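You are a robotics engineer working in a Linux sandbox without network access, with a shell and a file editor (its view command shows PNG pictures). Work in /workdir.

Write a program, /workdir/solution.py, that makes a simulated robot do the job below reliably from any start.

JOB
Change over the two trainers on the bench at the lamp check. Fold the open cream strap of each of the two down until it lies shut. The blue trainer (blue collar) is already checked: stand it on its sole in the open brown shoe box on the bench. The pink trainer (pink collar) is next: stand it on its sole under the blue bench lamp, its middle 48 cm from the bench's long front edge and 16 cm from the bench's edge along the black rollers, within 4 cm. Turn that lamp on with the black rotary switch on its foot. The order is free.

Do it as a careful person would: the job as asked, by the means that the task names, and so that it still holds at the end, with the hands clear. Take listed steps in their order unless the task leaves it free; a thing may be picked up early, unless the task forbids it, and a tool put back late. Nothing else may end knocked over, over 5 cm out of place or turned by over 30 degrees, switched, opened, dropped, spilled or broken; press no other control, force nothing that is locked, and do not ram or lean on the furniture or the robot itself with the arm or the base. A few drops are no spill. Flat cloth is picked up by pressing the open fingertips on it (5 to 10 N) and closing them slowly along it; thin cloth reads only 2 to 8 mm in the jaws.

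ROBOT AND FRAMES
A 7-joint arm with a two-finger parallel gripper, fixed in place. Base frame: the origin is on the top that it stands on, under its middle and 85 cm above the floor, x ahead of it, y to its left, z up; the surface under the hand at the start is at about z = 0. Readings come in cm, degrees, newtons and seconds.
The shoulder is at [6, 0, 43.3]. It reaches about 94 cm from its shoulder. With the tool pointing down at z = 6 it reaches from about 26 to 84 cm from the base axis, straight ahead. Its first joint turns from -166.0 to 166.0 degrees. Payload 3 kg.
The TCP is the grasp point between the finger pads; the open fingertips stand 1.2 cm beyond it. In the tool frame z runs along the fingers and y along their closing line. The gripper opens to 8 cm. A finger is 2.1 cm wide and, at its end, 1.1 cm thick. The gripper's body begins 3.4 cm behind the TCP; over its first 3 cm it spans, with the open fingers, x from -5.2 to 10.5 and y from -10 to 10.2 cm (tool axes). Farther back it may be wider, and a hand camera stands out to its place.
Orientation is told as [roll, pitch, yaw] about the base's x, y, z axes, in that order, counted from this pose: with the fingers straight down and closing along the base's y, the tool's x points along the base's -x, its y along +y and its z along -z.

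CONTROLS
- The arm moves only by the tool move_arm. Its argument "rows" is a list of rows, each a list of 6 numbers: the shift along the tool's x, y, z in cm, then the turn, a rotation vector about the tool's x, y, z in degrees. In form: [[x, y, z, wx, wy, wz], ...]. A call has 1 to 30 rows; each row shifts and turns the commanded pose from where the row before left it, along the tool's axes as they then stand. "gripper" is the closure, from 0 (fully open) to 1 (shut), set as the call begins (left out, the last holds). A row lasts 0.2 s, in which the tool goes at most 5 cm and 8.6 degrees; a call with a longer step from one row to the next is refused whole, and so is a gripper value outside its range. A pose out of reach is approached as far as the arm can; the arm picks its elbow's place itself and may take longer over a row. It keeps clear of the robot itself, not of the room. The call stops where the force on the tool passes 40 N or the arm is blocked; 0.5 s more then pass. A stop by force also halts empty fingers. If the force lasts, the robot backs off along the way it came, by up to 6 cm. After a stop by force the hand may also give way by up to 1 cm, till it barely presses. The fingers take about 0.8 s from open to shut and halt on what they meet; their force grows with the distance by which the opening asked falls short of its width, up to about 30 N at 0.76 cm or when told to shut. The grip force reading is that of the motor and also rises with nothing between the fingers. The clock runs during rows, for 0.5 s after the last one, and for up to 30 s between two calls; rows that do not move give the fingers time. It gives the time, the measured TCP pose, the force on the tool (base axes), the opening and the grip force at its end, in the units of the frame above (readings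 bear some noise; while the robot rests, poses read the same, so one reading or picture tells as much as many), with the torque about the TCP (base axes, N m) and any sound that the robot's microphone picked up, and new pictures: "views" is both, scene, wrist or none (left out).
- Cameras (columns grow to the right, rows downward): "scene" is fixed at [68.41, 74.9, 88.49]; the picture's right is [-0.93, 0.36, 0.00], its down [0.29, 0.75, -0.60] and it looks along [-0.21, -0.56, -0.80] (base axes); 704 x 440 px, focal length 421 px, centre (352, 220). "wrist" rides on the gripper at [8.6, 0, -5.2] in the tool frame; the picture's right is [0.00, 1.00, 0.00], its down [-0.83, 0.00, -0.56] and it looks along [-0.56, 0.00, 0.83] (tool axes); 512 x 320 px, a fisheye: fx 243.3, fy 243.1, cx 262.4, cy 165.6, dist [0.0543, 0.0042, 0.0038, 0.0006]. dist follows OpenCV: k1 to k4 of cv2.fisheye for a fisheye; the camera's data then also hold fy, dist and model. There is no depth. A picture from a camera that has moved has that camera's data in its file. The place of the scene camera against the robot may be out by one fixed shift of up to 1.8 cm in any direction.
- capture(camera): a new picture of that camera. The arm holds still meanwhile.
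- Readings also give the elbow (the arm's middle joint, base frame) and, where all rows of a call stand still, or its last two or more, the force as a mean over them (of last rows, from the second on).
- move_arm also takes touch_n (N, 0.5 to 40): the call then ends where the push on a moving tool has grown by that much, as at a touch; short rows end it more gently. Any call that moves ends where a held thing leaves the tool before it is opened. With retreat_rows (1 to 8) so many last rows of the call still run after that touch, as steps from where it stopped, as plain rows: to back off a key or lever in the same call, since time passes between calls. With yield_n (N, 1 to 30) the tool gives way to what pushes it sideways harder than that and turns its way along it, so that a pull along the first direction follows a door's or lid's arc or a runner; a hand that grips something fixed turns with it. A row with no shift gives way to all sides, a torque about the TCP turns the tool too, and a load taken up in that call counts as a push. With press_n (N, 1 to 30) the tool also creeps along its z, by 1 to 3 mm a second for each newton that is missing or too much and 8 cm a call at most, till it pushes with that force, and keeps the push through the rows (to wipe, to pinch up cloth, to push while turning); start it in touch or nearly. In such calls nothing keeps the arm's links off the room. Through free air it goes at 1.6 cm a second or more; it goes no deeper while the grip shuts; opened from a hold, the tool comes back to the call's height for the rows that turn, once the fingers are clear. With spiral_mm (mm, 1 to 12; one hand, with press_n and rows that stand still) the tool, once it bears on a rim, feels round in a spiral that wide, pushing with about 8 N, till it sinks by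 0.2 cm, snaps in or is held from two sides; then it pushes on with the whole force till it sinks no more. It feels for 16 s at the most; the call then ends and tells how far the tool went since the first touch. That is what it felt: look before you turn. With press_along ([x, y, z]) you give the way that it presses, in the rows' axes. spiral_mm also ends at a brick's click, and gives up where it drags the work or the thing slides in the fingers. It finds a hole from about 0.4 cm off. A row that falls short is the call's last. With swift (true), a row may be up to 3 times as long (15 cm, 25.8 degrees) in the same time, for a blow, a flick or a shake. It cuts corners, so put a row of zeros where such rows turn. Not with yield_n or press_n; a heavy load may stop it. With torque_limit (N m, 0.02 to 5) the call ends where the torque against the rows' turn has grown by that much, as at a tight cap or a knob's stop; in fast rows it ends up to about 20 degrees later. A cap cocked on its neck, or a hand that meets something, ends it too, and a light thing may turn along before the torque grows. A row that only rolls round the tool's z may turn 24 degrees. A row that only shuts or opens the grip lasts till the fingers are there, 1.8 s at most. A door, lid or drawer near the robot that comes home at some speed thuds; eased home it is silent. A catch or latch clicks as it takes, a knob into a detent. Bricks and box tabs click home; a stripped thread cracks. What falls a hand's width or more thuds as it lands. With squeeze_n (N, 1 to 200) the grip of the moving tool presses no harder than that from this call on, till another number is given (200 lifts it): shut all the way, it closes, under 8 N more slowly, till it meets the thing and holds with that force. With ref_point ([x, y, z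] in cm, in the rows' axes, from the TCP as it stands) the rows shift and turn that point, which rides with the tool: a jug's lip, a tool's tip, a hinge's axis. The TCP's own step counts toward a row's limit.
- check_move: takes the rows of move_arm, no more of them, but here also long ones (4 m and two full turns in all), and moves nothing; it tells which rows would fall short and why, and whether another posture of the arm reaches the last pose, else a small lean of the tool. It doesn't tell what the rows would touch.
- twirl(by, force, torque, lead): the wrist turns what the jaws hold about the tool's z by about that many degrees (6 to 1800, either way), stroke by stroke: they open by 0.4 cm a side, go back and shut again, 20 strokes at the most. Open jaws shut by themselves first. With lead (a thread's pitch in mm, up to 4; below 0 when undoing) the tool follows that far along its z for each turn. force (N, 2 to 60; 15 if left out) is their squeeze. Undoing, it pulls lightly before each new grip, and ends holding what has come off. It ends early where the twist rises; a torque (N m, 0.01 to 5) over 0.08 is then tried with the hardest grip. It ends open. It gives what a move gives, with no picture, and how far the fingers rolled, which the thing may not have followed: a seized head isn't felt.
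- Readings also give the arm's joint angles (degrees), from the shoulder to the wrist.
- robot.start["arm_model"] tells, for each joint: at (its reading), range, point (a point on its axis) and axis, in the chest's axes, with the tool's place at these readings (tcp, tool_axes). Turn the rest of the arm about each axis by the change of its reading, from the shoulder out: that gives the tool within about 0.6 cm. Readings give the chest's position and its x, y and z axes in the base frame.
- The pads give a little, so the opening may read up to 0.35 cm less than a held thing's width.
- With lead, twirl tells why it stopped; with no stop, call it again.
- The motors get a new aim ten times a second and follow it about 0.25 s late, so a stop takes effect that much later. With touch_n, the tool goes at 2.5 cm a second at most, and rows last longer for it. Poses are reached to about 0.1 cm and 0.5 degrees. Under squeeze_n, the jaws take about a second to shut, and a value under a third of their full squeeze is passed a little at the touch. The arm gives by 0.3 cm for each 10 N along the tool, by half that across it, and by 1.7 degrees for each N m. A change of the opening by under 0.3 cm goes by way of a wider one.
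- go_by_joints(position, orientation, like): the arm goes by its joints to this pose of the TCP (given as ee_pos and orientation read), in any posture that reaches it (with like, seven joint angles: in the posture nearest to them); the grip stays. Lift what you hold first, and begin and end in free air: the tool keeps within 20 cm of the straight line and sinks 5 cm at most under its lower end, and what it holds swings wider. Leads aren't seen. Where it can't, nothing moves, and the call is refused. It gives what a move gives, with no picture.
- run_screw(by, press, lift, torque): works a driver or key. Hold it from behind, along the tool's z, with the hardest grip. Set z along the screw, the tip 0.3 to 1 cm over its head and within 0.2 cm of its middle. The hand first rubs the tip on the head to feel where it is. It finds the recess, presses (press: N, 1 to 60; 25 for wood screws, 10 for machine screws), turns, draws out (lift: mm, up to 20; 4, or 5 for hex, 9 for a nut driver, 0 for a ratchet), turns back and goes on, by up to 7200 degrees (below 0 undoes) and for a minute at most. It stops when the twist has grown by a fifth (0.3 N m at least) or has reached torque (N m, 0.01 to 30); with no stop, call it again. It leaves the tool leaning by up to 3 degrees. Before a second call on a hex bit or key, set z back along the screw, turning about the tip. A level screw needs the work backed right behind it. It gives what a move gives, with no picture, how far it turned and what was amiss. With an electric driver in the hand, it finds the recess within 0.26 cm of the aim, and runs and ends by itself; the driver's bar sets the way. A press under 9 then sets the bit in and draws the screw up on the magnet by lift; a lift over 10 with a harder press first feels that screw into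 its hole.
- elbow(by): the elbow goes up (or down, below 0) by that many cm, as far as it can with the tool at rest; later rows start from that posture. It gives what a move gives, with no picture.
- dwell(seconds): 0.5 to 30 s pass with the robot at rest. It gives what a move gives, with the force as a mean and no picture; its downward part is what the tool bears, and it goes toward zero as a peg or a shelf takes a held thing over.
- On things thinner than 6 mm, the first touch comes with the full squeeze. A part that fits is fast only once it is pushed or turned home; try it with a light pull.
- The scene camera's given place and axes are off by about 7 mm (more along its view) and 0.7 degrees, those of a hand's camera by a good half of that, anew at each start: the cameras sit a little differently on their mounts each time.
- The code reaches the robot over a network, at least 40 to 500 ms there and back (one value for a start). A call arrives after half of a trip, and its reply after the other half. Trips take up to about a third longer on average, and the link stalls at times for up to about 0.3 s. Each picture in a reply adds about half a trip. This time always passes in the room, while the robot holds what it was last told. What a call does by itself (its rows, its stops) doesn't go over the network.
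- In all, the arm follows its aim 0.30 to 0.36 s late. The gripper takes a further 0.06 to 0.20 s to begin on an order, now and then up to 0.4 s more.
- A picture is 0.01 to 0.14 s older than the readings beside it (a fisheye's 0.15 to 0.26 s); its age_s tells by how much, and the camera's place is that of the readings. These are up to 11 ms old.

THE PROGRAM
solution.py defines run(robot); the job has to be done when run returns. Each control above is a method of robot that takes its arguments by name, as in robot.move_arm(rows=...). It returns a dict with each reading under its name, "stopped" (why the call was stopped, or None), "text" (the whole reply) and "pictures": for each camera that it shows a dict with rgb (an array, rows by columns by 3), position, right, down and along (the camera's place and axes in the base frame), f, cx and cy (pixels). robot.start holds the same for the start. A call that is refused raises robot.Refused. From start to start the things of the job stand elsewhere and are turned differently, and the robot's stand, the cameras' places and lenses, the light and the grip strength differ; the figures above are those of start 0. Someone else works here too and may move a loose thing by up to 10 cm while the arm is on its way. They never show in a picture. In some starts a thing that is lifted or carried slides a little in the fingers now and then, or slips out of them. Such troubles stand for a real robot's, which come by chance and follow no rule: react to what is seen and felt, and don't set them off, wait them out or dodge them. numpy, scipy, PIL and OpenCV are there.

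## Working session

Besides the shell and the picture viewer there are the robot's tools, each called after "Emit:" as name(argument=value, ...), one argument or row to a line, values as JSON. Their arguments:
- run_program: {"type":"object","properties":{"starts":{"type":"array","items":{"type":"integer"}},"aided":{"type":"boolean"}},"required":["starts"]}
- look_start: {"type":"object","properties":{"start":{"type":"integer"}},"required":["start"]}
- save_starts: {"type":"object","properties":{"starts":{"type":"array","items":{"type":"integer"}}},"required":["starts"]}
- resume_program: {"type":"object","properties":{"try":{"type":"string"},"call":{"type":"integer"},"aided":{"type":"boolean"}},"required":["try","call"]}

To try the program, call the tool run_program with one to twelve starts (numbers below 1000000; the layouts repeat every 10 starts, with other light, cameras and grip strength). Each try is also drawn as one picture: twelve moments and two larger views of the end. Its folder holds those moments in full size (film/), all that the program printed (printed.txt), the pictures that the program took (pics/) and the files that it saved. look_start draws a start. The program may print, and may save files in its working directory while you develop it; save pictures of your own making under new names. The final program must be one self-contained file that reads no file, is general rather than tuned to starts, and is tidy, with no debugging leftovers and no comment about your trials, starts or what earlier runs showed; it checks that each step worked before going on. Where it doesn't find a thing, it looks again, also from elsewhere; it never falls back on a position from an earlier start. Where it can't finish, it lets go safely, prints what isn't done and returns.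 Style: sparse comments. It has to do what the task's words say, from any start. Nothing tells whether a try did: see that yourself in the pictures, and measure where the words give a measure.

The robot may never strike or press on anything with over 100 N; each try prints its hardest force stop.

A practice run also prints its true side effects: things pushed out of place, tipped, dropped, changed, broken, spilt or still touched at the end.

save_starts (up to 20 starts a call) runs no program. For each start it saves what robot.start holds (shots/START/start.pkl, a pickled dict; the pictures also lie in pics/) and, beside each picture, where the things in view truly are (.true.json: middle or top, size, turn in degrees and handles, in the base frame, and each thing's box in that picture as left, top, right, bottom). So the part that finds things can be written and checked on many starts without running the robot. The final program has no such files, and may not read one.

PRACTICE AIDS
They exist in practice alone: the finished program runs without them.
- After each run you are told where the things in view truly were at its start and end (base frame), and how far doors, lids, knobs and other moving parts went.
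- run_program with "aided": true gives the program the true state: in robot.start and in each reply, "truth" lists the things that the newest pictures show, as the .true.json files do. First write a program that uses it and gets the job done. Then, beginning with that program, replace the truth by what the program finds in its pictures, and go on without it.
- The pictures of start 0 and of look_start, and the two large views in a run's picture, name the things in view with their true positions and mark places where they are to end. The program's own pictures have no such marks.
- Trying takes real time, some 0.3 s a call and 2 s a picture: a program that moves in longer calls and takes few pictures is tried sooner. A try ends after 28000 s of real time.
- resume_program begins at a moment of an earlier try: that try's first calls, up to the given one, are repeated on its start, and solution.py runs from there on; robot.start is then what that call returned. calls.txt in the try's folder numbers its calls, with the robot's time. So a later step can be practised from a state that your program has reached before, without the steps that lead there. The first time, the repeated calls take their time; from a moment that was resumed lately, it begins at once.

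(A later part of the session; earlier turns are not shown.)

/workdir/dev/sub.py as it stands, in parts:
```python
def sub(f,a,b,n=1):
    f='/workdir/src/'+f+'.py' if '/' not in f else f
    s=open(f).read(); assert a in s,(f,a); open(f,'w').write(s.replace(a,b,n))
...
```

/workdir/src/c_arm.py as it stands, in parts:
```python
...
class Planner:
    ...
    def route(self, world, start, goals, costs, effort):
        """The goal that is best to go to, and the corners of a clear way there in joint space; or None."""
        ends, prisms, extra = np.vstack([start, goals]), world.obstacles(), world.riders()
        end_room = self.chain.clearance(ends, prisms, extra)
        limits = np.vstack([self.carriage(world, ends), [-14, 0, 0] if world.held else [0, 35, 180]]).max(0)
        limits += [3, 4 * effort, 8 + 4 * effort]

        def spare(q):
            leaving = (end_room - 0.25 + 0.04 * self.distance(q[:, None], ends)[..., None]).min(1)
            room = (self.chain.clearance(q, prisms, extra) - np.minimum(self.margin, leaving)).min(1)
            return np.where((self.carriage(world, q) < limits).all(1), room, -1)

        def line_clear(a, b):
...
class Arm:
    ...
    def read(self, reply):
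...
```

```bash
cd /workdir; cat src/a_geometry.py src/b_shapes.py; cat dev/t_surv.py dev/mock.py dev/sub.py
```

```text
"""Changes over two trainers at the lamp check. Lengths are in cm, angles in degrees."""
from collections import Counter, namedtuple
from copy import copy

import cv2
import numpy as np
from scipy.interpolate import CubicSpline
from scipy.ndimage import map_coordinates
from scipy.sparse import csr_matrix
from scipy.sparse.csgraph import dijkstra
from scipy.spatial.distance import cdist
from scipy.spatial.transform import Rotation

X, Y, Z = np.eye(3)
FINGERS_DOWN = np.diag([-1.0, 1.0, -1.0])


class Trouble(Exception):
    """A step did not work."""


class NoWay(Trouble):
    """The arm has no room for a step."""


# ---------------------------------------------------------------- geometry

def unit(v):
    return v / np.linalg.norm(v, axis=-1, keepdims=True)


def wrap(angle):
    return (angle + 180) % 360 - 180


def turn(axis, degrees):
    k = np.cross(np.eye(3), unit(np.asarray(axis, float)))
    t = np.radians(np.asarray(degrees, float))[..., None, None]
    return np.eye(3) + np.sin(t) * k + (1 - np.cos(t)) * (k @ k)


def pose(place, rotation=np.eye(3)):
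    T = np.tile(np.eye(4), np.shape(place)[:-1] + (1, 1))
    T[..., :3, :3], T[..., :3, 3] = rotation, place
    return T


def level(x, y, yaw, z=0.0):
    return pose(np.stack(np.broadcast_arrays(x, y, z, yaw)[:3], -1), turn(Z, yaw))


def nudge(x):
    """The pose of a small shift and turn, given as six numbers."""
    return pose(x[:3], Rotation.from_rotvec(np.radians(x[3:6])).as_matrix())


def shifted(T, by):
    return pose(T[:3, 3] + by, T[:3, :3])


def moved(T, points):
    return np.asarray(points, float) @ T[:3, :3].T + T[:3, 3]


def inverse(T):
    return np.linalg.inv(T)


def heading(T):
    return np.degrees(np.arctan2(T[..., 1, 0], T[..., 0, 0]))


def footing(T):
    return level(*T[:2, 3], heading(T))


def tilt(T):
    return np.degrees(np.arccos(np.clip(T[..., 2, 2], -1, 1)))


def apart(A, B, reach=8.0):
    """How far a thing of that half length has moved between two poses."""
    angle = np.arccos(np.clip(((A[..., :3, :3] * B[:3, :3]).sum((-1, -2)) - 1) / 2, -1, 1))
    return np.linalg.norm(A[..., :3, 3] - B[:3, 3], axis=-1) + reach * angle


def hand(yaw, lean=0.0, roll=0.0):
    """Tool axes: fingers down, camera toward yaw, the wrist leaning away from the camera."""
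    return turn(Z, yaw + 180) @ turn(Y, lean) @ turn(X, roll) @ FINGERS_DOWN


def grid(*ranges):
    return np.stack(np.meshgrid(*ranges, indexing="ij"), -1).reshape(-1, len(ranges)).astype(float)


def block(x, y, z, rounding=0.0):
    """An upright prism from its spans: middle x, y, heading, half sizes, rounding, bottom, top."""
    return [np.mean(x), np.mean(y), 0, np.ptp(x) / 2 - rounding, np.ptp(y) / 2 - rounding, rounding, *z]


def column(x, y, radius, z):
    return [x, y, 0, 0, 0, radius, *z]


def placed(T, prisms):
    prisms = np.array(prisms, float)
    prisms[:, :2] = moved(T, prisms[:, :3] * [1, 1, 0])[:, :2]
    prisms[:, 2] += heading(T)
    return prisms


def gaps(centres, radii, prisms):
    """The least distance from each set of balls to each prism."""
    least = []
    x, y, z = np.moveaxis(centres.astype(np.float32), -1, 0).copy()
    for cx, cy, yaw, hx, hy, rounding, low, high in np.asarray(prisms).tolist():
        c, s = float(np.cos(np.radians(yaw))), float(np.sin(np.radians(yaw)))
        u = np.abs(c * (x - cx) + s * (y - cy)) - hx
        v = np.abs(c * (y - cy) - s * (x - cx)) - hy
        side = np.sqrt(np.maximum(u, 0) ** 2 + np.maximum(v, 0) ** 2) + np.minimum(np.maximum(u, v), 0) - rounding
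        over = np.maximum(low - z, z - high)
        d = np.sqrt(np.maximum(side, 0) ** 2 + np.maximum(over, 0) ** 2) + np.minimum(np.maximum(side, over), 0)
        least.append((d - radii).min(-1))
    return np.stack(least, -1)


def room_for(balls, poses, prisms):
    """The least distance from the prisms of balls that ride on each pose."""
    centres = balls[:, :3] @ np.swapaxes(poses[..., :3, :3], -1, -2) + poses[..., None, :3, 3]
    return gaps(centres, balls[:, 3], prisms).min(-1)


# ---------------------------------------------------------------- shapes of the things

# Bench frame: the origin is the corner of the front edge and the edge along the rollers,
# x points across the rollers and y out over the front edge.
PINK_GOAL = np.array([-16.0, -48.0, 0.0])
LAMP_FOOT = np.array([-15.5, -72.0, 0.0])
BENCH = [
    block((-200, 200), (-120, -86), (0, 200)),      # wall
    block((29, 200), (-86, -25), (0, 120)),         # dryer
    block((7.7, 31), (-43, -26.7), (26.5, 56)),     # control cabinet
    block((9, 21), (-27, -23.3), (31.5, 45)),       # its knobs
    block((0, 30), (-86, -28), (0, 0.6)),           # rollers
    block((0.4, 3.8), (-29.3, -27.5), (0, 5.3)),    # roller stop
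    column(-5, -68, 3.1, (0, 15.3)),                # water bottle
    column(-5, -78, 4.5, (0, 9)),                   # tin
    column(-32.5, -69, 3.6, (0, 5.2)),              # cup
    block((-62, -29), (-86, -73), (0, 22)),         # bottles
    block((-62, -35), (-73, -57), (0, 3)),          # small tools
]
# Lamp frame: the origin is on the bench under the switch plate.
LAMP = [
    block((-4.7, 4.7), (-10, 0), (0, 8.7)),
    column(0, -6.3, 1.1, (0, 47)),
    block((-1.1, 1.1), (-6, 22), (45, 47.3)),
    column(0, 21.7, 4.4, (39.8, 48)),
]
KNOB = np.array([0.0, 0.0, 4.3])

BOX_HALF = np.array([14.0, 11.75, 7.5])
BOX_HEIGHT, BOX_FLOOR = 15.0, 0.4
BOX = [block((s * 13.7, s * 14), (-11.75, 11.75), (0, BOX_HEIGHT)) for s in (-1, 1)] + \
      [block((-14, 14), (s * 11.45, s * 11.75), (0, BOX_HEIGHT)) for s in (-1, 1)]

# Trainer frame: the origin is under its middle, x points to the toe.
TRAINER = [block((-11.8, 11.8), (-4.9, 4.9), (0, 6), 3.5),
           block((-11.5, 5), (-3.9, 3.9), (0, 8.5), 2.5),
           block((-11.8, 1), (-3.4, 3.4), (0, 11.2), 2.2),
           block((-3.8, -1), (-1.5, 1.5), (0, 13.3), 1.0)]
TRAINER_CORE = [block((-10.9, -2.1), (-2.2, 2.2), (0, 12.5), 1.5), block((-10.9, 10.9), (-3.9, 3.9), (0, 6.9), 0.5)]
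OPEN_STRAP = [block((-3, 1.5), (-8, -3), (6, 10), 1.0), block((-1.5, 3.2), (-8.7, -4.9), (9, 13.4), 1.0)]
TRAINER_BALLS = np.array([[-8.1, 0, 3.6, 3.6], [-4, 0, 4.2, 4.2], [0, 0, 4.4, 4.4], [4, -1.2, 3.6, 3.6],
                          [4, 1.2, 3.6, 3.6], [8.5, 0, 3.3, 3.3], [-8.5, 0, 9, 3.2], [-2, 0, 9, 3.5]])
STRAP_BALLS = np.array([[-0.8, -6, 9, 2.5], [1.3, -6.8, 11.5, 2.1]])
WORKING_ROOM = np.array([[0, -11, 14, 4], [0, -10, 38, 8], [-2, 0, 38, 10], [-5, 0, 19, 10]])
LOOP = pose([-1.9, 0, 12.8], turn(Y, -15))
LOOP_WIDTHS = (0.6, 2.6)
HINGE = np.array([-2.1, -3.44, 7.6])
HINGE_AXIS = np.array([0.777, 0.0, -0.63])
STRAP_UP = np.cross(HINGE_AXIS, Y)
STRAP_RADIUS, STRAP_OPEN = 3.6, 110

STAND = [block((-22, 16.5), (-14, 24.5), (0, 10.5)), column(-17, 18, 4.5, (0, 200))]
TRUNK = [column(6, 0, 8, (0, 50)), block((-10, 14), (-10, 10), (0, 24), 6)]
TOO_NEAR = column(0, 0, 30, (0, 15))
HAND_BALLS = np.vstack([
    grid((-1, 1), np.linspace(-9, 9, 9), (-4.6, -6.7, -8.8), [1.2]),
    [[8.6, 0, -5.6, 2.3], [6, 0, -7.5, 2], [3.5, 0, -9, 2], [-3.4, 0, -5.4, 1.9], [0, -5.6, -12.5, 3],
     [0, 0, -13.5, 4.7], [0, 0, -17, 4.7], [0, 0, -21, 4.9], [0, 0, -24.7, 4.7]]])
# Along the forearm from the wrist, along the wrist's axis, radius.
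FOREARM_BALLS = np.array([[-33, 0, 6.3], [-27, 0, 6], [-21.5, 0, 6], [-16, 0, 5.9], [-10, 0.5, 5.7], [-19, 4.5, 5.2],
                          [-14, 7, 4.5], [-7, 8.3, 4.8], [0, 7.5, 5.6], [0, 2.5, 5.6]])
# From the wrist toward the last joint, along the tool, along the wrist's axis, radius.
WRIST_BALLS = np.array([[0, -3, -3.6, 2.5], [-2.8, -1, -3.6, 2.5], [-2, 2.3, -3.6, 2.5], [2, 2, -3, 2.8], [3.7, -4, -2.8, 2.8],
                        [3.7, -4, 1.5, 2.8], [7.3, -6.2, -1.7, 2.5], [7.3, -6.2, 1.7, 2.5], [10.4, -6.2, -1.6, 2.5],
                        [10.4, -6.2, 1.6, 2.5]])


def resting(side, share=1.0):
    """A trainer that is rolled over the edge of its sole by that share of the way to lying; side 0 is standing."""
    rotation = turn(Y, -3.4 * share * abs(side)) @ turn(X, 96 * share * side)
    return pose(0.3 * abs(side) * Z + rotation @ (4.5 * side * Y), rotation)


def finger_balls(opening):
    return np.array([[0, side * (opening / 2 + out), z, 1.0] for side in (-1, 1)
                     for out, z in ((0.2, 0.2), (0.6, -1.3), (1.6, -2.8))])


def riding_balls(T, balls):
    return np.column_stack([moved(T, balls[:, :3]), balls[:, 3]])


exec(open('/workdir/dev/t_why.py').read().split("if __name__=='__main__':\n  for s in(1")[0])
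for s in map(int,sys.argv[1:]):
    j,w=setup(s); ch=j.arm.chain; c=ch.clearance(j.arm.q[None],w.obstacles(),w.riders())[0]; n=[0]; f=j.planner.route
    def route(*a): n[0]+=1; return f(*a)
    j.planner.route=route; t=time.process_time()
    try: j.go_to_view(moved(w.bench,[-2,-24,0]),42,15); r='ok'
    except NoWay: r='NOWAY'
    print(s,r,'routes',n[0],'swings',j.robot.swings,'%.0fs'%(time.process_time()-t),'start room %.1f'%c.min(),'prism',c.argmin(),'tcp',moved(inverse(w.bench),load(s)[0]['ee_pos']),'q',np.array(load(s)[0]['joint angles']).round(),flush=True)
exec(open('/workdir/dev/data.py').read())
exec(compile(open('/workdir/src/e_job.py').read(),'e_job','exec'))
import time
class Mock:
    class Refused(Exception): pass
    def __init__(s,start):
        s.start=start; s.ch=Chain(start); s.q=np.array(start['joint angles'],float); s.w=8; s.n=0; s.swings=0; s.least=9; s.notes=[]
        s.start=dict(start,**s.reply())
    def reply(s,stopped=None):
        t,R=s.ch.forward(s.q[None])[:2]; s.T=pose(t[0],R[0])
        return {'joint angles':s.q,'grip_width':s.w,'ee_pos':t[0],'orientation':Rotation.from_matrix(R[0]@FINGERS_DOWN).as_euler('xyz',degrees=True),'stopped':stopped,'heard':'click' if s.n else '','ft_force':[0,0,0]}
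    def go_by_joints(s,position,orientation,like): s.q=np.array(like); s.swings+=1; return s.reply()
    def dwell(s,seconds): return s.reply()
    def move_arm(s,rows,gripper=None,**k):
        s.n+=1; T=s.T
        if gripper is not None: s.w=max(8*(1-gripper),s.width if gripper==1 and len(rows)==1 else 0)
        for r in rows:
            T=T@nudge(np.array(r,float)); s.q=s.ch.solve(T[None],s.q[None],4)[0][0]
            w=s.job.world
            if w.held and k.get('touch_n') and (T@w.in_hand)[2,3]<0: return s.reply('touch')
        return s.reply()
def mock(s,blue,pink,box):
    r=Mock(load(s)[0]); j=Job(r); r.job=j; w=j.world; B=truebench(s); r.width=0
    w.bench=B; w.poses=dict(lamp=B@pose(LAMP_FOOT),blue=blue,pink=pink,box=box)
    j.capture=lambda:{}; j.pictures={'wrist':None}; w.find_bench=lambda p:True; w.fit_lamp=lambda p:None; w.fit_hold=lambda p:w.poses.update({w.held:footing(j.arm.pose@w.in_hand)})
    def update(p): w.lost=set(); return {n:'wrist' for n in COLOURS}
    w.update=update; w.strap_likeness=lambda *a:1; w.glow=lambda p:1
    def timed(o,name):
        f=getattr(o,name)
        def g(*a):
            t=time.process_time(); n=r.swings; held=w.held
            if name=='pick': r.width=np.mean(a[1].widths); r.notes.append('G%.0f/%.0f,%.0f,%.0f'%(r.width,*(a[1].pose[:3,2]*10)[:2],a[1].pose[0,0]))
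            try: return f(*a)
            finally:
                b=inverse(B)@w.poses[held] if held else None
                r.notes.append(f"{name[:4]}{'>'+a[0]+'(%.0f,%.0f,%.0f)'%(*b[:2,3],heading(b)) if name=='set_down' else ''} {time.process_time()-t:.0f}s/{r.swings-n}")
        setattr(o,name,g)
    for n in('survey','fold','switch_on','reach_for','pick','set_down','stand_up'): timed(j,n)
    f=j.planner.route
    def route(*a):
        o=f(*a)
        if o is None: r.notes.append('NOROUTE')
        return o
    j.planner.route=route
    globals()['print']=lambda *a:r.notes.append('!!'+str(a[0]))
    t=time.process_time()
    try: j.work()
    except Trouble as e: r.notes.append('FAIL '+str(e))
    del globals()['print']
    print(s,'OK' if not j.steps() else 'UNDONE',f'{time.process_time()-t:.0f}s/{r.swings}',' '.join(r.notes),flush=True)
    return j
if __name__=='__main__':
  for s in map(int,sys.argv[2:]):
    L={n:T for _,T,n in LAY[s%10]}
    if sys.argv[1]=='r':
        g=np.random.default_rng(s); B=truebench(s)
        while True:
            P=[g.uniform([-24,-56,0],[-6,-32,360]),g.uniform([-24,-22,0],[-8,-7,360]),g.uniform([12,-15,0],[19.5,-8,180])]; b,p,x=[B@level(*v) for v in P]
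            ball=lambda T:(riding_balls(T,TRAINER_BALLS)[None,:,:3],TRAINER_BALLS[:,3])
            if gaps(*ball(b),np.vstack([placed(p,TRAINER+OPEN_STRAP),placed(x,BOX),placed(B,BENCH[4:])])).min()>1.5 and gaps(*ball(p),placed(x,BOX)).min()>1.5: break
        print(*[v.round() for v in P],end=' '); mock(s%60,b,p,x)
    else: mock(s,L[BLUE],L[PINK],L[BROWN])
def sub(f,a,b,n=1):
    f='/workdir/src/'+f+'.py' if '/' not in f else f
    s=open(f).read(); assert a in s,(f,a); open(f,'w').write(s.replace(a,b,n))
def between(f,a,b,new):
    f='/workdir/src/'+f+'.py'; s=open(f).read(); i=s.index(a); j=s.index(b,i) if b else len(s); open(f,'w').write(s[:i]+new+s[j:])
```

```bash
cd /workdir; cat src/d_look.py src/d_see.py; cat dev/spy.py dev/build dev/lg
```

```text
# ---------------------------------------------------------------- looks of the things

LIGHT, DARK, BROWN, GREEN, YELLOW, BLUE, PINK, VIOLET = range(8)
BORDER = np.dtype([("place", "3f4"), ("side", "3f4"), ("normal", "3f4"), ("behind", "3f4"),
                   ("width", "f4"), ("colour", "i4")])


def border(corners, normal, colour, width, spacing, smooth=False):
    """Spots along a line on a surface that shows a colour to the line's left, for that width at least."""
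    corners = np.array(corners, float)
    way = np.r_[0, np.cumsum(np.linalg.norm(np.diff(corners, axis=0), axis=1))]
    steps = np.linspace(0, way[-1], int(way[-1] / spacing) + 2)
    line = CubicSpline(way, corners)(steps) if smooth else np.array([np.interp(steps, way, c) for c in corners.T]).T
    spots = np.zeros(len(line) - 1, BORDER)
    spots["place"] = (line[1:] + line[:-1]) / 2
    spots["normal"] = normal(spots["place"]) if callable(normal) else normal
    spots["side"] = unit(np.cross(spots["normal"], np.diff(line, axis=0)))
    spots["width"], spots["colour"] = width, colour
    return spots


def patch(middle, right, up, colour, width, spacing, sides="brtl"):
    """The bottom, right, top and left borders of a rectangle, given by its middle and half sides."""
    corners = np.array(middle) + np.array([[-1, -1], [1, -1], [1, 1], [-1, 1], [-1, -1]]) @ np.array([right, up])
    return np.concatenate([border(corners[k:k + 2], unit(np.cross(right, up)), colour, width, spacing)
                           for k in range(4) if "brtl"[k] in sides])


def disc(middle, right, up, colour, width, spacing):
    angles = np.linspace(0, 2 * np.pi, 17)[:, None]
    return border(middle + np.cos(angles) * right + np.sin(angles) * up, unit(np.cross(right, up)), colour, width, spacing)


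def outline(middle, half, colour, width, spacing):
    """The edges of a block of one colour; each counts only where the face behind it is turned away."""
    faces = [(out, np.cross(Z, out), Z) for out in (X, Y, -X, -Y)] + [(Z, X, Y)]
    spots = np.concatenate([patch(middle + out * half, right * half, up * half, colour, width, spacing)
                            for out, right, up in faces])
    spots["behind"] = -spots["side"]
    spots["side"] = unit(spots["side"] - spots["normal"])
    spots["normal"] *= 5
    return spots


def carried(T, spots):
    spots = spots.copy()
    spots["place"] = moved(T, spots["place"])
    for way in ("side", "normal", "behind"):
        spots[way] = spots[way] @ T[:3, :3].T
    return spots


def with_mirror(spots):
    return np.concatenate([spots, carried(np.diag([1.0, -1, 1, 1]), spots)])


def trainer_look(collar_colour):
    def outward(places):
        return unit(places - np.clip(places, [-7.5, 0, 3], [7, 0, 3]))

    def sideways(places):
        return unit(outward(places) * [1, 1, 0] + 0.15 * Z)

    collar = [[-2.2, 0, 12.1], [-2.7, 1.7, 11.1], [-4.5, 2.4, 10.2], [-7.3, 2.8, 9.6], [-9.5, 2.1, 10.3], [-10.6, 0, 11]]
    tongue = [[-3.7, 2.35, 10], [-1.6, 2.25, 9.5], [0.3, 1.9, 8.6], [4.7, 1.7, 6.9]]
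    lace_panel = [[5.6, 3.4, 5.35], [1, 3.4, 6.7], [-3.9, 3.1, 8.1]]
    vamp = [[5.85, 0, 6.55], [5.7, 1.9, 6.3], [5.7, 3.3, 5.4]]
    toe = [[8, 3.3, 4.2], [10.1, 1.8, 4.7], [10.7, 0, 4.6]]
    sole = [[-10.7, 0, 3.3], [-9, 2.4, 3.8], [-5.5, 3.3, 4], [-2.3, 3.7, 2.8], [3.4, 4.3, 2.65], [7, 4.1, 3.1]]
    return with_mirror(np.concatenate([
        border(collar, Z, collar_colour, 1.2, 0.5, True), border(tongue, outward, LIGHT, 1.0, 0.7, True),
        border(lace_panel, outward, LIGHT, 1.0, 0.8, True), border(vamp, outward, LIGHT, 0.8, 0.5, True),
        border(toe, outward, LIGHT, 1.6, 0.5, True), border(sole, sideways, LIGHT, 1.6, 1.0, True)]))


def flank_look(colour):
    """What a trainer shows besides when it lies on its side."""
    panel = [[-6.1, 3.4, 4.2], [-6.1, 3.4, 5.3], [5.5, 3.9, 4.2], [5.5, 4.2, 2.7], [0, 4, 2.2], [-3.2, 3.7, 2.5]]
    heel = [[-3.8, 2.4, 9.8], [-3.9, 2.9, 7.3], [-6.2, 2.9, 7.7], [-8.5, 2.3, 8]]
    sole = [[5.7, 4.6, 0.2], [2.2, 4.7, 0.4], [0.3, 4.3, 0.1], [-8.9, 3.3, 0.2]]
    return with_mirror(np.concatenate([border(panel, Y, colour, 1.4, 0.6), border(heel, Y, DARK, 1.0, 0.5),
                                       border(sole, Y, LIGHT, 0.5, 0.8)]))


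def strap_look():
    """The two edges of a shut strap where it crosses the dark tongue."""
    middle = HINGE + 3.44 * Y
    arc = [middle + 3.65 * (np.cos(a) * STRAP_UP + np.sin(a) * Y) for a in np.linspace(-0.5, 0.5, 7)]
    return np.concatenate([border(line, lambda places: unit(places - middle), LIGHT, 0.8, 0.3)
                           for line in (arc + 1.1 * HINGE_AXIS, arc[::-1] - 1.1 * HINGE_AXIS)])


def bench_look():
    return np.concatenate([
        border([[20, 0.2, 0], [-70, 0.2, 0]], Z, LIGHT, 4, 2.5),
        border([[-70, 0.3, 0], [20, 0.3, 0]], Z, GREEN, 4, 2.5),
        border([[0, -29, 0], [0, -85, 0]], Z, DARK, 4, 1.2),
        border([[28, -29, 0], [5, -29, 0]], Z, DARK, 3, 1.5),
        border([[6, -85, 0], [28, -85, 0]], Z, DARK, 3, 1.5),
        outline([2.1, -28.4, 2.55], [1.5, 0.6, 2.55], YELLOW, 1.2, 1.0),
        *[disc(np.array([x, -26.7, z]), -1.7 * X, 1.7 * Z, DARK, 1.5, 1.0)
          for x, z in ((11.6, 34), (11.6, 42.5), (18.8, 42.5))]])


def lamp_look():
    return np.concatenate([
        patch([0, 0.05, 4.3], -3.4 * X, 3.95 * Z, LIGHT, 0.9, 0.7, "rtl"),
        disc(KNOB + 0.4 * Y, -1.5 * X, 1.5 * Z, DARK, 1.2, 0.6)])


def fingers_look(opening):
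    """The borders of the dark finger pads, in the tool frame."""
    y = opening / 2
    return with_mirror(np.concatenate([
        border([[1.0, y + 0.83, 0.95], [1.05, y + 0.81, -0.6]], X, LIGHT, 0.25, 0.05),
        border([[1.06, y + 0.7, -0.63], [-0.62, y + 0.7, -0.62]], -Z, LIGHT, 0.25, 0.15),
        border([[1.0, y + 0.05, 0.95], [1.0, y + 0.8, 0.95]], X, LIGHT, 0.25, 0.15)]))


def box_look():
    return outline(BOX_HALF * Z, BOX_HALF - 0.15, BROWN, 3, 1.5)


# ---------------------------------------------------------------- seeing

def colour_maps(rgb):
    logs = np.log(cv2.GaussianBlur(rgb.astype(np.float32), (0, 0), 0.6) + 8)
    light = logs.mean(2)
    red, yellow = logs[..., 0] - logs[..., 1], logs[..., 1] - logs[..., 2]
    grey = (np.hypot(red, yellow) < 0.3) & (light > 4.2) & (logs.max(2) < 5.5)
    if grey.mean() > 0.02:
        red, yellow = red - np.median(red[grey]), yellow - np.median(yellow[grey])

    def over(value, low, high):
        return np.clip((value - low) / (high - low), 0, 1)

    return np.stack([1.3 * light, -1.3 * light,
                     over(yellow, 0.12, 0.3) * over(red, 0.03, 0.12) * over(red - yellow, 0.15, 0.0) * over(yellow - red, 0.8, 0.55),
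                     over(-red, 0.08, 0.4),
                     over(yellow, 0.5, 1.0),
                     over(-red - yellow, 0.15, 0.45) * over(-yellow, 0, 0.08),
                     over(red, 0.12, 0.33) * over(red - yellow, 0.03, 0.18) * over(red, 1.1, 0.8),
                     over(-yellow, 0.12, 0.22) * over(red, -0.1, -0.04) * over(light, 3.6, 4.0)])


def facing(spots, eye):
    """How much each spot counts as seen from the eye, which is given in the spots' frame."""
    ways = unit(eye - spots["place"])
    front, back = (np.einsum("...ni,ni->...n", ways, spots[key]) for key in ("normal", "behind"))
    return np.clip(5 * front - 0.4, 0, 1) * (back <= 0)


class Picture:
    def __init__(self, data, error=np.zeros(6)):
        self.data = data
        self.given = pose(data["position"], np.column_stack([data["right"], data["down"], data["along"]]))
        self.camera = self.given @ nudge(error)
        self.maps = colour_maps(data["rgb"])
        self.free = np.zeros(self.maps.shape[1:], np.uint8)
        self.free[1:-1, 1:-1] = 1

    def pixels(self, points):
        """Where points, given in the camera's frame, appear."""
        x, y, z = np.moveaxis(points, -1, 0)
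        data = self.data
        if "dist" in data:
            r = np.hypot(x, y) + 1e-6
            angle = np.arctan2(r, z)
            scale = angle * np.polyval(np.float32([*data["dist"][::-1], 1]), angle * angle) / r
        else:
            scale = 1 / np.maximum(z, 0.1)
        return np.stack([data["f"] * scale * x + data["cx"], data.get("fy", data["f"]) * scale * y + data["cy"]], -1)

    def cover(self, balls):
        """Leaves out the parts of the picture that these balls hide."""
        for centre, radius in zip(moved(inverse(self.camera), balls[:, :3]), balls[:, 3]):
            distance = np.linalg.norm(centre)
            if centre[2] > 0 and distance > 2 * radius:
                middle = np.clip(self.pixels(centre), -5000, 5000)
                cv2.circle(self.free, middle.astype(int).tolist(), int(self.data["f"] * radius / distance), 0, -1)

    def cells(self, uv):
        height, width = self.free.shape
        return np.clip(uv[..., 1] + 0.5, 0, height - 1).astype(np.int32) * width + \
            np.clip(uv[..., 0] + 0.5, 0, width - 1).astype(np.int32)

    def contrast(self, spots, poses, width):
        """For each pose of a thing and each spot: how well the border shows there, and how much the spot counts."""
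        T = (inverse(self.camera) @ np.asarray(poses)).astype(np.float32)
        offset = spots["side"] * np.minimum(spots["width"], width)[:, None]
        rotation, place = T[:, :3, :3].transpose(0, 2, 1), T[:, None, :3, 3]
        inner, outer = (self.cells(self.pixels((spots["place"] + way * offset) @ rotation + place)) for way in (1, -1))
        first = spots["colour"] * self.free.size
        step = self.maps.take(first + inner) - self.maps.take(first + outer)
        weight = facing(spots, -place @ T[:, :3, :3]) * self.free.take(inner) * self.free.take(outer)
        return np.clip(step, -0.5, 1), weight

    def match(self, spots, poses, width):
        """For each pose: the contrast of the spots in view, summed, and their number."""
        parts = [self.contrast(spots, poses[i:i + 2000], width) for i in range(0, len(poses), 2000)]
        return np.hstack([[(step * weight).sum(1), weight.sum(1)] for step, weight in parts])

    def shows(self, colour, points):
        """Whether that colour lies at or near each point."""
        near = cv2.dilate(self.maps[colour], np.ones((15, 15), np.uint8))
        return (near * self.free).take(self.cells(self.pixels(moved(inverse(self.camera), points)))) > 0.5

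    def borders(self, spots, T, reach):
        """Seeks each spot's border within reach: the pixel where it is, the way across it and its weight."""
        T = inverse(self.camera) @ T
        points = moved(T, spots["place"])
        uv = self.pixels(points)
        side = self.pixels(moved(T, spots["place"] + 0.1 * spots["side"])) - uv
        along = self.pixels(moved(T, spots["place"] + 0.1 * np.cross(spots["side"], spots["normal"]))) - uv
        across = unit(along[:, ::-1] * [1, -1] + 1e-9)
        across *= np.sign((across * side).sum(1, keepdims=True))
        distance = np.linalg.norm(points, axis=1)
        steps = np.linspace(-1, 1, 21) * np.maximum(3.0, reach * self.data["f"] / distance)[:, None]
        line = uv[:, None] + steps[..., None] * across[:, None]
        values = map_coordinates(self.maps, [np.repeat(spots["colour"], 21), *line.reshape(-1, 2).T[::-1]], order=1)
        rise = np.maximum(0, np.diff(values.reshape(-1, 21))) * np.hanning(22)[1:-1]
        middle = (rise ** 3 * (steps[:, 1:] + steps[:, :-1]) / 2).sum(1) / ((rise ** 3).sum(1) + 1e-9)
        weight = facing(spots, inverse(T)[:3, 3]) * self.free.take(self.cells(line[:, 4:-4])).min(1)
        sharp = np.lib.stride_tricks.sliding_window_view(rise, 5, 1).sum(2).max(1)
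        return uv + middle[:, None] * across, across, weight * np.clip(sharp / 0.4, 0, 1) ** 2


def fit(views, doubt, reaches):
    """Finds the numbers x that put borders where the pictures show them.

    Each view is a picture, spots and a function of x that gives their thing's pose; doubt is how large x may be.
    """
    doubt = np.asarray(doubt, float)
    x = np.zeros(len(doubt))
    for reach in reaches:
        found = [picture.borders(spots, where(x), reach) for picture, spots, where in views]

        def misses(x):
            return np.concatenate([
                ((picture.pixels(moved(inverse(picture.camera) @ where(x), spots["place"])) - uv) * across).sum(1)
                for (picture, spots, where), (uv, across, _) in zip(views, found)])

        weight = np.concatenate([w for _, _, w in found])
        miss = misses(x)
        J = np.column_stack([(misses(x + 0.01 * d) - miss) / 0.01 for d in np.diag(doubt)])
        step, noise = np.zeros(len(x)), 0.5 + 1.5 * reach
        for _ in range(5):
            w = weight / (1 + ((miss + J @ step) / noise) ** 2) / (2 * noise) ** 2
            step = -np.linalg.solve(J.T @ (w[:, None] * J) + np.eye(len(x)), J.T @ (w * miss) + x / doubt)
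        x = x + step * doubt
    return x


def likeness(pictures, spots, poses, width=0.5, wary=0.12):
    """Near 1 where a thing at that pose explains the pictures, near 0 where it does not or is out of view."""
    total, count = sum(picture.match(spots, poses, width) for picture in pictures)
    return total / (count + wary * len(spots))


def peaks(poses, scores, number, reach):
    scores = scores.copy()
    for _ in range(min(number, len(poses))):
        best = poses[scores.argmax()]
        scores[apart(poses, best, reach) < 0.6 * reach] = -1
        yield best


def settle(picture, spots, guess, doubt, pivot=np.eye(4)):
    """The likeness and pose of the best fit near a guess; it shifts and turns at the pivot."""
    def where(x):
        return guess @ pivot @ nudge(x) @ inverse(pivot)

    T = where(fit([(picture, spots, where)], doubt, (1.6, 1.0, 0.6, 0.4)))
    return likeness([picture], spots, [T])[0], T


def search(picture, spots, poses, doubt, pivot=np.eye(4)):
    if not len(poses):
        return 0.0, None
    guesses = peaks(poses, likeness([picture], spots[::2], poses, 1.3), 4, 6)
    return max((settle(picture, spots, guess, doubt, pivot) for guess in guesses), key=lambda found: found[0])


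import pickle, time, builtins
def log(*a): builtins.print(*a,file=open('log.txt','a'))
def print(*a): builtins.print(*a); log('!!',*a)
np.set_printoptions(precision=1,suppress=True,linewidth=200)
class Spy:
    def __init__(s,robot):
        s.r=robot; s.start=robot.start; s.Refused=robot.Refused; s.truth=robot.start.get('truth'); s.n=0; s.rec=[]; s.last=robot.start
    def __getattr__(s,name):
        def call(**k):
            try: o=getattr(s.r,name)(**k)
            except s.Refused as e:
                log('   REFUSED',name,e); raise
            s.n+=1; s.truth=o.get('truth',s.truth)
            if 'ee_pos' in o: s.last=o
            w=JOB.world
            for c,p in o.get('pictures',{}).items(): s.rec.append(dict(n=s.n,cam=c,pic=p,truth=s.truth,ee=s.last['ee_pos'],ori=s.last['orientation'],w=s.last['grip_width'],q=s.last['joint angles'],
                 state=dict(poses=dict(w.poses),held=w.held,in_hand=w.in_hand,bench=w.bench,errors=dict(w.errors),shut=set(w.shut),lost=set(w.lost),sides=Counter(w.sides),fallen=set(w.fallen))))
            if name!='capture': log(f"   {s.n} {o.get('t')} {name[:4]} n{len(k.get('rows',[]))} {moved(inverse(w.bench),o['ee_pos']) if w.bench is not None else o['ee_pos']} F{o.get('ft_force')} w{o.get('grip_width')} {o.get('heard','')} {(o['stopped'] or '')[:90]}")
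            return o
        return call
def traced(cls,name):
    f=getattr(cls,name)
    def g(self,*a):
        log(name.upper(),*[x for x in a if isinstance(x,str)]); t=time.process_time(); r=f(self,*a)
        if name=='reach_for': log('  grasp',r and (r[0].pose[:3,3],r[0].pose[:3,2],r[0].widths),'cpu%.0f'%(time.process_time()-t))
        return r
    setattr(cls,name,g)
for n in('survey','find','fold','switch_on','check_lamp','reach_for','pick','set_down','inspect','stand_up'): traced(Job,n)
_update=World.update
def update(w,pictures):
    seen=_update(w,pictures); line='  look'
    for n in COLOURS:
        if n not in w.poses: continue
        T=w.arm.pose@w.in_hand if n==w.held else w.poses[n]@resting(w.sides[n]); b=inverse(w.bench)@T
        line+=f" | {n} {'HELD' if n==w.held else seen.get(n,'-')} {b[:3,3]} {heading(b):.0f} t{tilt(b):.0f}"
        if n in seen: line+=' s%.2f'%likeness([pictures[seen[n]]],w.look_of(n,w.sides[n]),[w.poses[n]])[0]
        C=[t for t in SPY.truth or [] if t['name']==('box' if n=='box' else 'left trainer')]
        if C:
            m=moved(T,[0,0,.4 if n=='box' else 6.6]); t=min(C,key=lambda t:np.linalg.norm(m-t.get('centre',t.get('top')))); e=np.linalg.norm(m-t.get('centre',t.get('top')))
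            line+=f" E{e:.1f}/{wrap(2*(heading(T)-t['yaw']))/2:.0f}/t{t.get('tilt',0)}"
    log(line); return seen
World.update=update
_run=run
_init=Job.__init__
def init(j,r):
    global JOB
    _init(j,r); JOB=j
Job.__init__=init
def run(robot):
    global SPY
    SPY=Spy(robot)
    try: _run(SPY)
    finally:
        log('cpu',time.process_time()); pickle.dump(SPY.rec,open('rec.pkl','wb'))
#!/bin/bash
cd /workdir; cat src/a_geometry.py src/b_shapes.py src/c_arm.py src/d_look.py src/d_see.py src/d_world.py src/e_job.py "$@" > solution.py; python -m pyflakes solution.py 2>/dev/null; python -c "import ast;ast.parse(open('solution.py').read())"
#!/bin/bash
cat /workdir/runs/$1*/log.txt | sed 's/stopped in row/s/; s/the force on the tool changed by as much as was asked[^|]*/touch /' | cut -c1-${2:-170}
```

```bash
cd /workdir; export OMP_NUM_THREADS=1; python - <<'E'
exec(open('dev/sub.py').read())
sub('c_arm',"[-14, 0, 0] if world.held else [0, 35, 180]]","[-14, 0, 0] if world.held else [0, 52, 180]]")
E
(python dev/t_surv.py $(seq 0 2 59) > /tmp/a.txt &  python dev/t_surv.py $(seq 1 2 59) > /tmp/b.txt; wait); sort -n /tmp/a.txt /tmp/b.txt | cut -c1-170
```

```text
0 ok routes 1 swings 2 1s start room 0.3 prism 14 tcp [ -4.03 -56.56  33.26] q [-19.   0.  -1. 134.   0.  46. -19.]
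1 ok routes 1 swings 2 2s start room -1.4 prism 32 tcp [-23.95 -41.8   31.5 ] q [  7. -51.  50. 169.  45.  58.  17.]
2 ok routes 1 swings 4 1s start room 3.0 prism 2 tcp [  7.51 -56.96  30.73] q [ 34.  20.  -0. 110.   0.  50.  33.]
3 ok routes 1 swings 3 3s start room 11.0 prism 14 tcp [-15.72 -24.75  36.12] q [ 22. -22.   1. 153.   0.  49.  23.]
4 ok routes 1 swings 1 0s start room 5.2 prism 3 tcp [ -4.12 -15.87  25.88] q [-58.   7.  37. 140.  -8.  34. -15.]
5 ok routes 1 swings 1 0s start room 10.5 prism 14 tcp [-18.18 -29.    29.46] q [ 67. -15.   1. 158.   1.  37.  68.]
6 ok routes 1 swings 1 0s start room 9.9 prism 14 tcp [-16.95 -29.19  27.98] q [ 65. -11.   3. 157.   1.  34.  67.]
7 ok routes 1 swings 1 0s start room 1.1 prism 14 tcp [ -9.14 -36.73  30.09] q [ 52.  -5.   3. 146.   0.  39.  54.]
8 ok routes 1 swings 2 2s start room -0.0 prism 32 tcp [-35.21 -11.64  29.42] q [ 55. -17.  47. 155.  20.  39.  85.]
9 ok routes 1 swings 3 2s start room 7.5 prism 14 tcp [  5.45 -63.5   34.61] q [ 26.  17.   1. 109.  -0.  54.  27.]
10 ok routes 1 swings 3 3s start room 13.1 prism 26 tcp [-18.49 -12.78  27.71] q [ 36.  -5.   4. 151.   1.  34.  39.]
11 ok routes 1 swings 1 0s start room 10.0 prism 14 tcp [-18.16 -30.05  35.75] q [ 66. -24.   1. 155.   1.  49.  66.]
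12 ok routes 1 swings 1 0s start room 8.1 prism 32 tcp [-11.26  -8.82  27.89] q [ 86.  12.  -0. 127.   0.  41.  85.]
13 ok routes 1 swings 1 2s start room 1.9 prism 14 tcp [ -1.56 -38.21  30.09] q [  1.   3.   1. 136.  -0.  41.   2.]
14 ok routes 1 swings 3 1s start room -0.1 prism 14 tcp [  1.66 -54.19  28.59] q [-65.   9.  -1. 130.   0.  40. -65.]
15 ok routes 1 swings 2 2s start room -1.2 prism 32 tcp [-23.92 -40.66  34.36] q [ 10. -54.  47. 167.  41.  64.  20.]
16 ok routes 2 swings 5 5s start room 2.1 prism 14 tcp [  6.48 -60.49  26.7 ] q [ 30.  24.  -0. 112.   0.  45.  30.]
17 ok routes 1 swings 1 0s start room 10.4 prism 32 tcp [-11.86 -18.4   28.45] q [ 75.   3.   2. 139.  -0.  38.  77.]
18 ok routes 1 swings 1 0s start room 8.2 prism 32 tcp [-19.21  -8.51  31.32] q [ 88.   6.  -0. 130.   0.  44.  87.]
19 ok routes 1 swings 1 0s start room 10.1 prism 32 tcp [-11.54 -17.08  27.77] q [ 77.   5.   1. 137.  -0.  37.  78.]
20 ok routes 1 swings 4 1s start room 6.1 prism 13 tcp [  4.29 -66.34  33.35] q [-25.  18.  -0. 110.   0.  52. -25.]
21 ok routes 1 swings 4 2s start room 2.3 prism 13 tcp [  2.73 -69.73  27.09] q [ 17.  23.   4. 112.  -2.  45.  22.]
22 ok routes 1 swings 1 0s start room 6.3 prism 32 tcp [-24.36 -17.7   35.97] q [ 72. -22.  15. 152.   8.  49.  82.]
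23 ok routes 1 swings 3 1s start room 1.3 prism 14 tcp [ -1.67 -44.23  34.77] q [ -4.  -2.  -0. 134.   0.  48.  -5.]
24 ok routes 1 swings 3 1s start room 3.5 prism 14 tcp [ -0.59 -60.51  36.53] q [-72.   2.  -1. 126.   0.  52. -72.]
25 ok routes 1 swings 1 2s start room 1.0 prism 14 tcp [ -2.79 -43.5   23.58] q [109.  25. -61. 135.  36.  38.  20.]
26 ok routes 1 swings 1 0s start room 8.6 prism 32 tcp [-17.6   -7.06  33.49] q [ 91.   2.  -0. 132.   0.  46.  91.]
27 ok routes 1 swings 1 0s start room -0.0 prism 14 tcp [ -3.25 -53.8   36.01] q [ 34.  -2.   0. 132.   0.  50.  34.]
28 ok routes 1 swings 1 0s start room 12.0 prism 14 tcp [-21.3  -29.53  34.71] q [ 65. -19.   2. 153.   1.  46.  66.]
29 ok routes 1 swings 1 0s start room 12.9 prism 14 tcp [-20.   -27.75  35.42] q [ 70. -25.   2. 157.   1.  48.  71.]
30 ok routes 2 swings 5 4s start room -0.2 prism 13 tcp [-21.14 -68.05  31.22] q [-43. -12.  -0. 152.   0.  40. -43.]
31 ok routes 1 swings 4 1s start room 1.7 prism 13 tcp [-24.34 -64.18  33.43] q [  9. -27.   2. 161.   1.  45.  10.]
32 ok routes 1 swings 2 1s start room 2.0 prism 14 tcp [-24.05 -43.11  32.52] q [ 17. -45.  36. 170.  31.  54.  24.]
33 ok routes 1 swings 3 1s start room 2.8 prism 14 tcp [ -1.79 -45.56  29.81] q [ 77.  69. -94. 130.  72.  80. -52.]
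34 ok routes 1 swings 3 1s start room 0.2 prism 13 tcp [ -2.2  -64.57  31.44] q [-77.   8.  -0. 127.   0.  45. -77.]
35 ok routes 1 swings 1 0s start room 7.9 prism 14 tcp [-10.07 -28.99  30.48] q [ 62.  -4.   2. 144.   0.  40.  64.]
36 ok routes 1 swings 2 1s start room -1.2 prism 32 tcp [-24.   -42.41  30.65] q [  6. -50.  52. 170.  46.  57.  16.]
37 ok routes 1 swings 1 0s start room 11.0 prism 32 tcp [-19.55 -16.97  30.3 ] q [ 76.  -8.   8. 149.   2.  39.  83.]
38 ok routes 1 swings 3 1s start room 2.6 prism 13 tcp [ -3.53 -72.19  36.22] q [ 18.  15.  -0. 109.   0.  56.  18.]
39 ok routes 1 swings 5 1s start room 2.5 prism 14 tcp [  7.62 -56.47  27.78] q [ 33.  23.   1. 111.  -0.  46.  34.]
40 ok routes 1 swings 4 3s start room 12.7 prism 32 tcp [-28.23  -1.3   29.86] q [ 56.  -4.   3. 146.   0.  39.  59.]
41 ok routes 1 swings 1 0s start room 9.4 prism 32 tcp [-18.56  -7.23  36.08] q [ 82.  -2.   9. 132.   0.  50.  92.]
42 ok routes 1 swings 1 0s start room 2.6 prism 14 tcp [ -4.54 -36.08  31.94] q [ 54.   0.   1. 137.   0.  43.  54.]
43 ok routes 1 swings 6 1s start room 3.8 prism 13 tcp [-25.1  -63.63  33.73] q [-42. -26.  -0. 160.  -0.  46. -42.]
44 ok routes 1 swings 1 0s start room 2.5 prism 2 tcp [ -3.08 -31.45  35.65] q [-39. -10.  -1. 142.  -0.  48. -39.]
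45 ok routes 2 swings 4 4s start room 1.6 prism 14 tcp [-23.76 -63.37  28.46] q [ 10. -19.   2. 164.   1.  35.  11.]
46 ok routes 1 swings 5 2s start room 1.6 prism 13 tcp [  0.79 -73.39  30.24] q [ 15.  20.   2. 112.  -1.  48.  17.]
47 ok routes 1 swings 4 1s start room 3.4 prism 2 tcp [  7.36 -57.52  32.68] q [ 33.  19.   0. 109.   0.  52.  33.]
48 ok routes 1 swings 2 2s start room 1.7 prism 14 tcp [-21.48 -41.39  31.13] q [ 48. -20.   2. 160.   1.  40.  49.]
49 ok routes 1 swings 2 2s start room 1.6 prism 2 tcp [ -2.15 -48.43  36.58] q [ 40.  -1.   1. 130.   0.  51.  40.]
50 ok routes 1 swings 1 2s start room 5.2 prism 2 tcp [ -2.77 -28.2   26.2 ] q [ 13.   8.   1. 137.  -0.  35.  14.]
51 ok routes 1 swings 1 0s start room 6.3 prism 14 tcp [-17.22 -33.84  30.87] q [ 59. -18.   2. 159.   1.  40.  60.]
52 ok routes 1 swings 4 1s start room 6.5 prism 13 tcp [  2.62 -69.92  35.88] q [ 21.  16.  -1. 109.   0.  56.  20.]
53 ok routes 1 swings 3 0s start room 17.3 prism 2 tcp [-10.18 -10.07  31.48] q [ 36.   3.   0. 134.   0.  43.  36.]
54 ok routes 1 swings 3 1s start room 3.2 prism 2 tcp [  2.63 -49.77  35.5 ] q [-60.   2.  -0. 128.   0.  50. -60.]
55 ok routes 1 swings 3 1s start room 0.4 prism 13 tcp [ -6.7  -63.53  34.71] q [ 21.  -1.   1. 133.   0.  48.  22.]
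56 ok routes 1 swings 1 0s start room 5.8 prism 32 tcp [-19.73  -6.36  26.87] q [111.   8. -17. 136.   4.  37.  91.]
57 ok routes 2 swings 5 4s start room 2.4 prism 14 tcp [-24.85 -64.86  25.76] q [  8. -14.   1. 165.   0.  29.   9.]
58 ok routes 1 swings 1 0s start room 10.9 prism 32 tcp [-24.4  -16.69  32.22] q [ 75. -10.   9. 147.   2.  42.  82.]
59 ok routes 1 swings 5 1s start room 0.8 prism 13 tcp [  0.87 -73.27  25.85] q [ 18.  24.  -1. 113.   1.  43.  16.]
```

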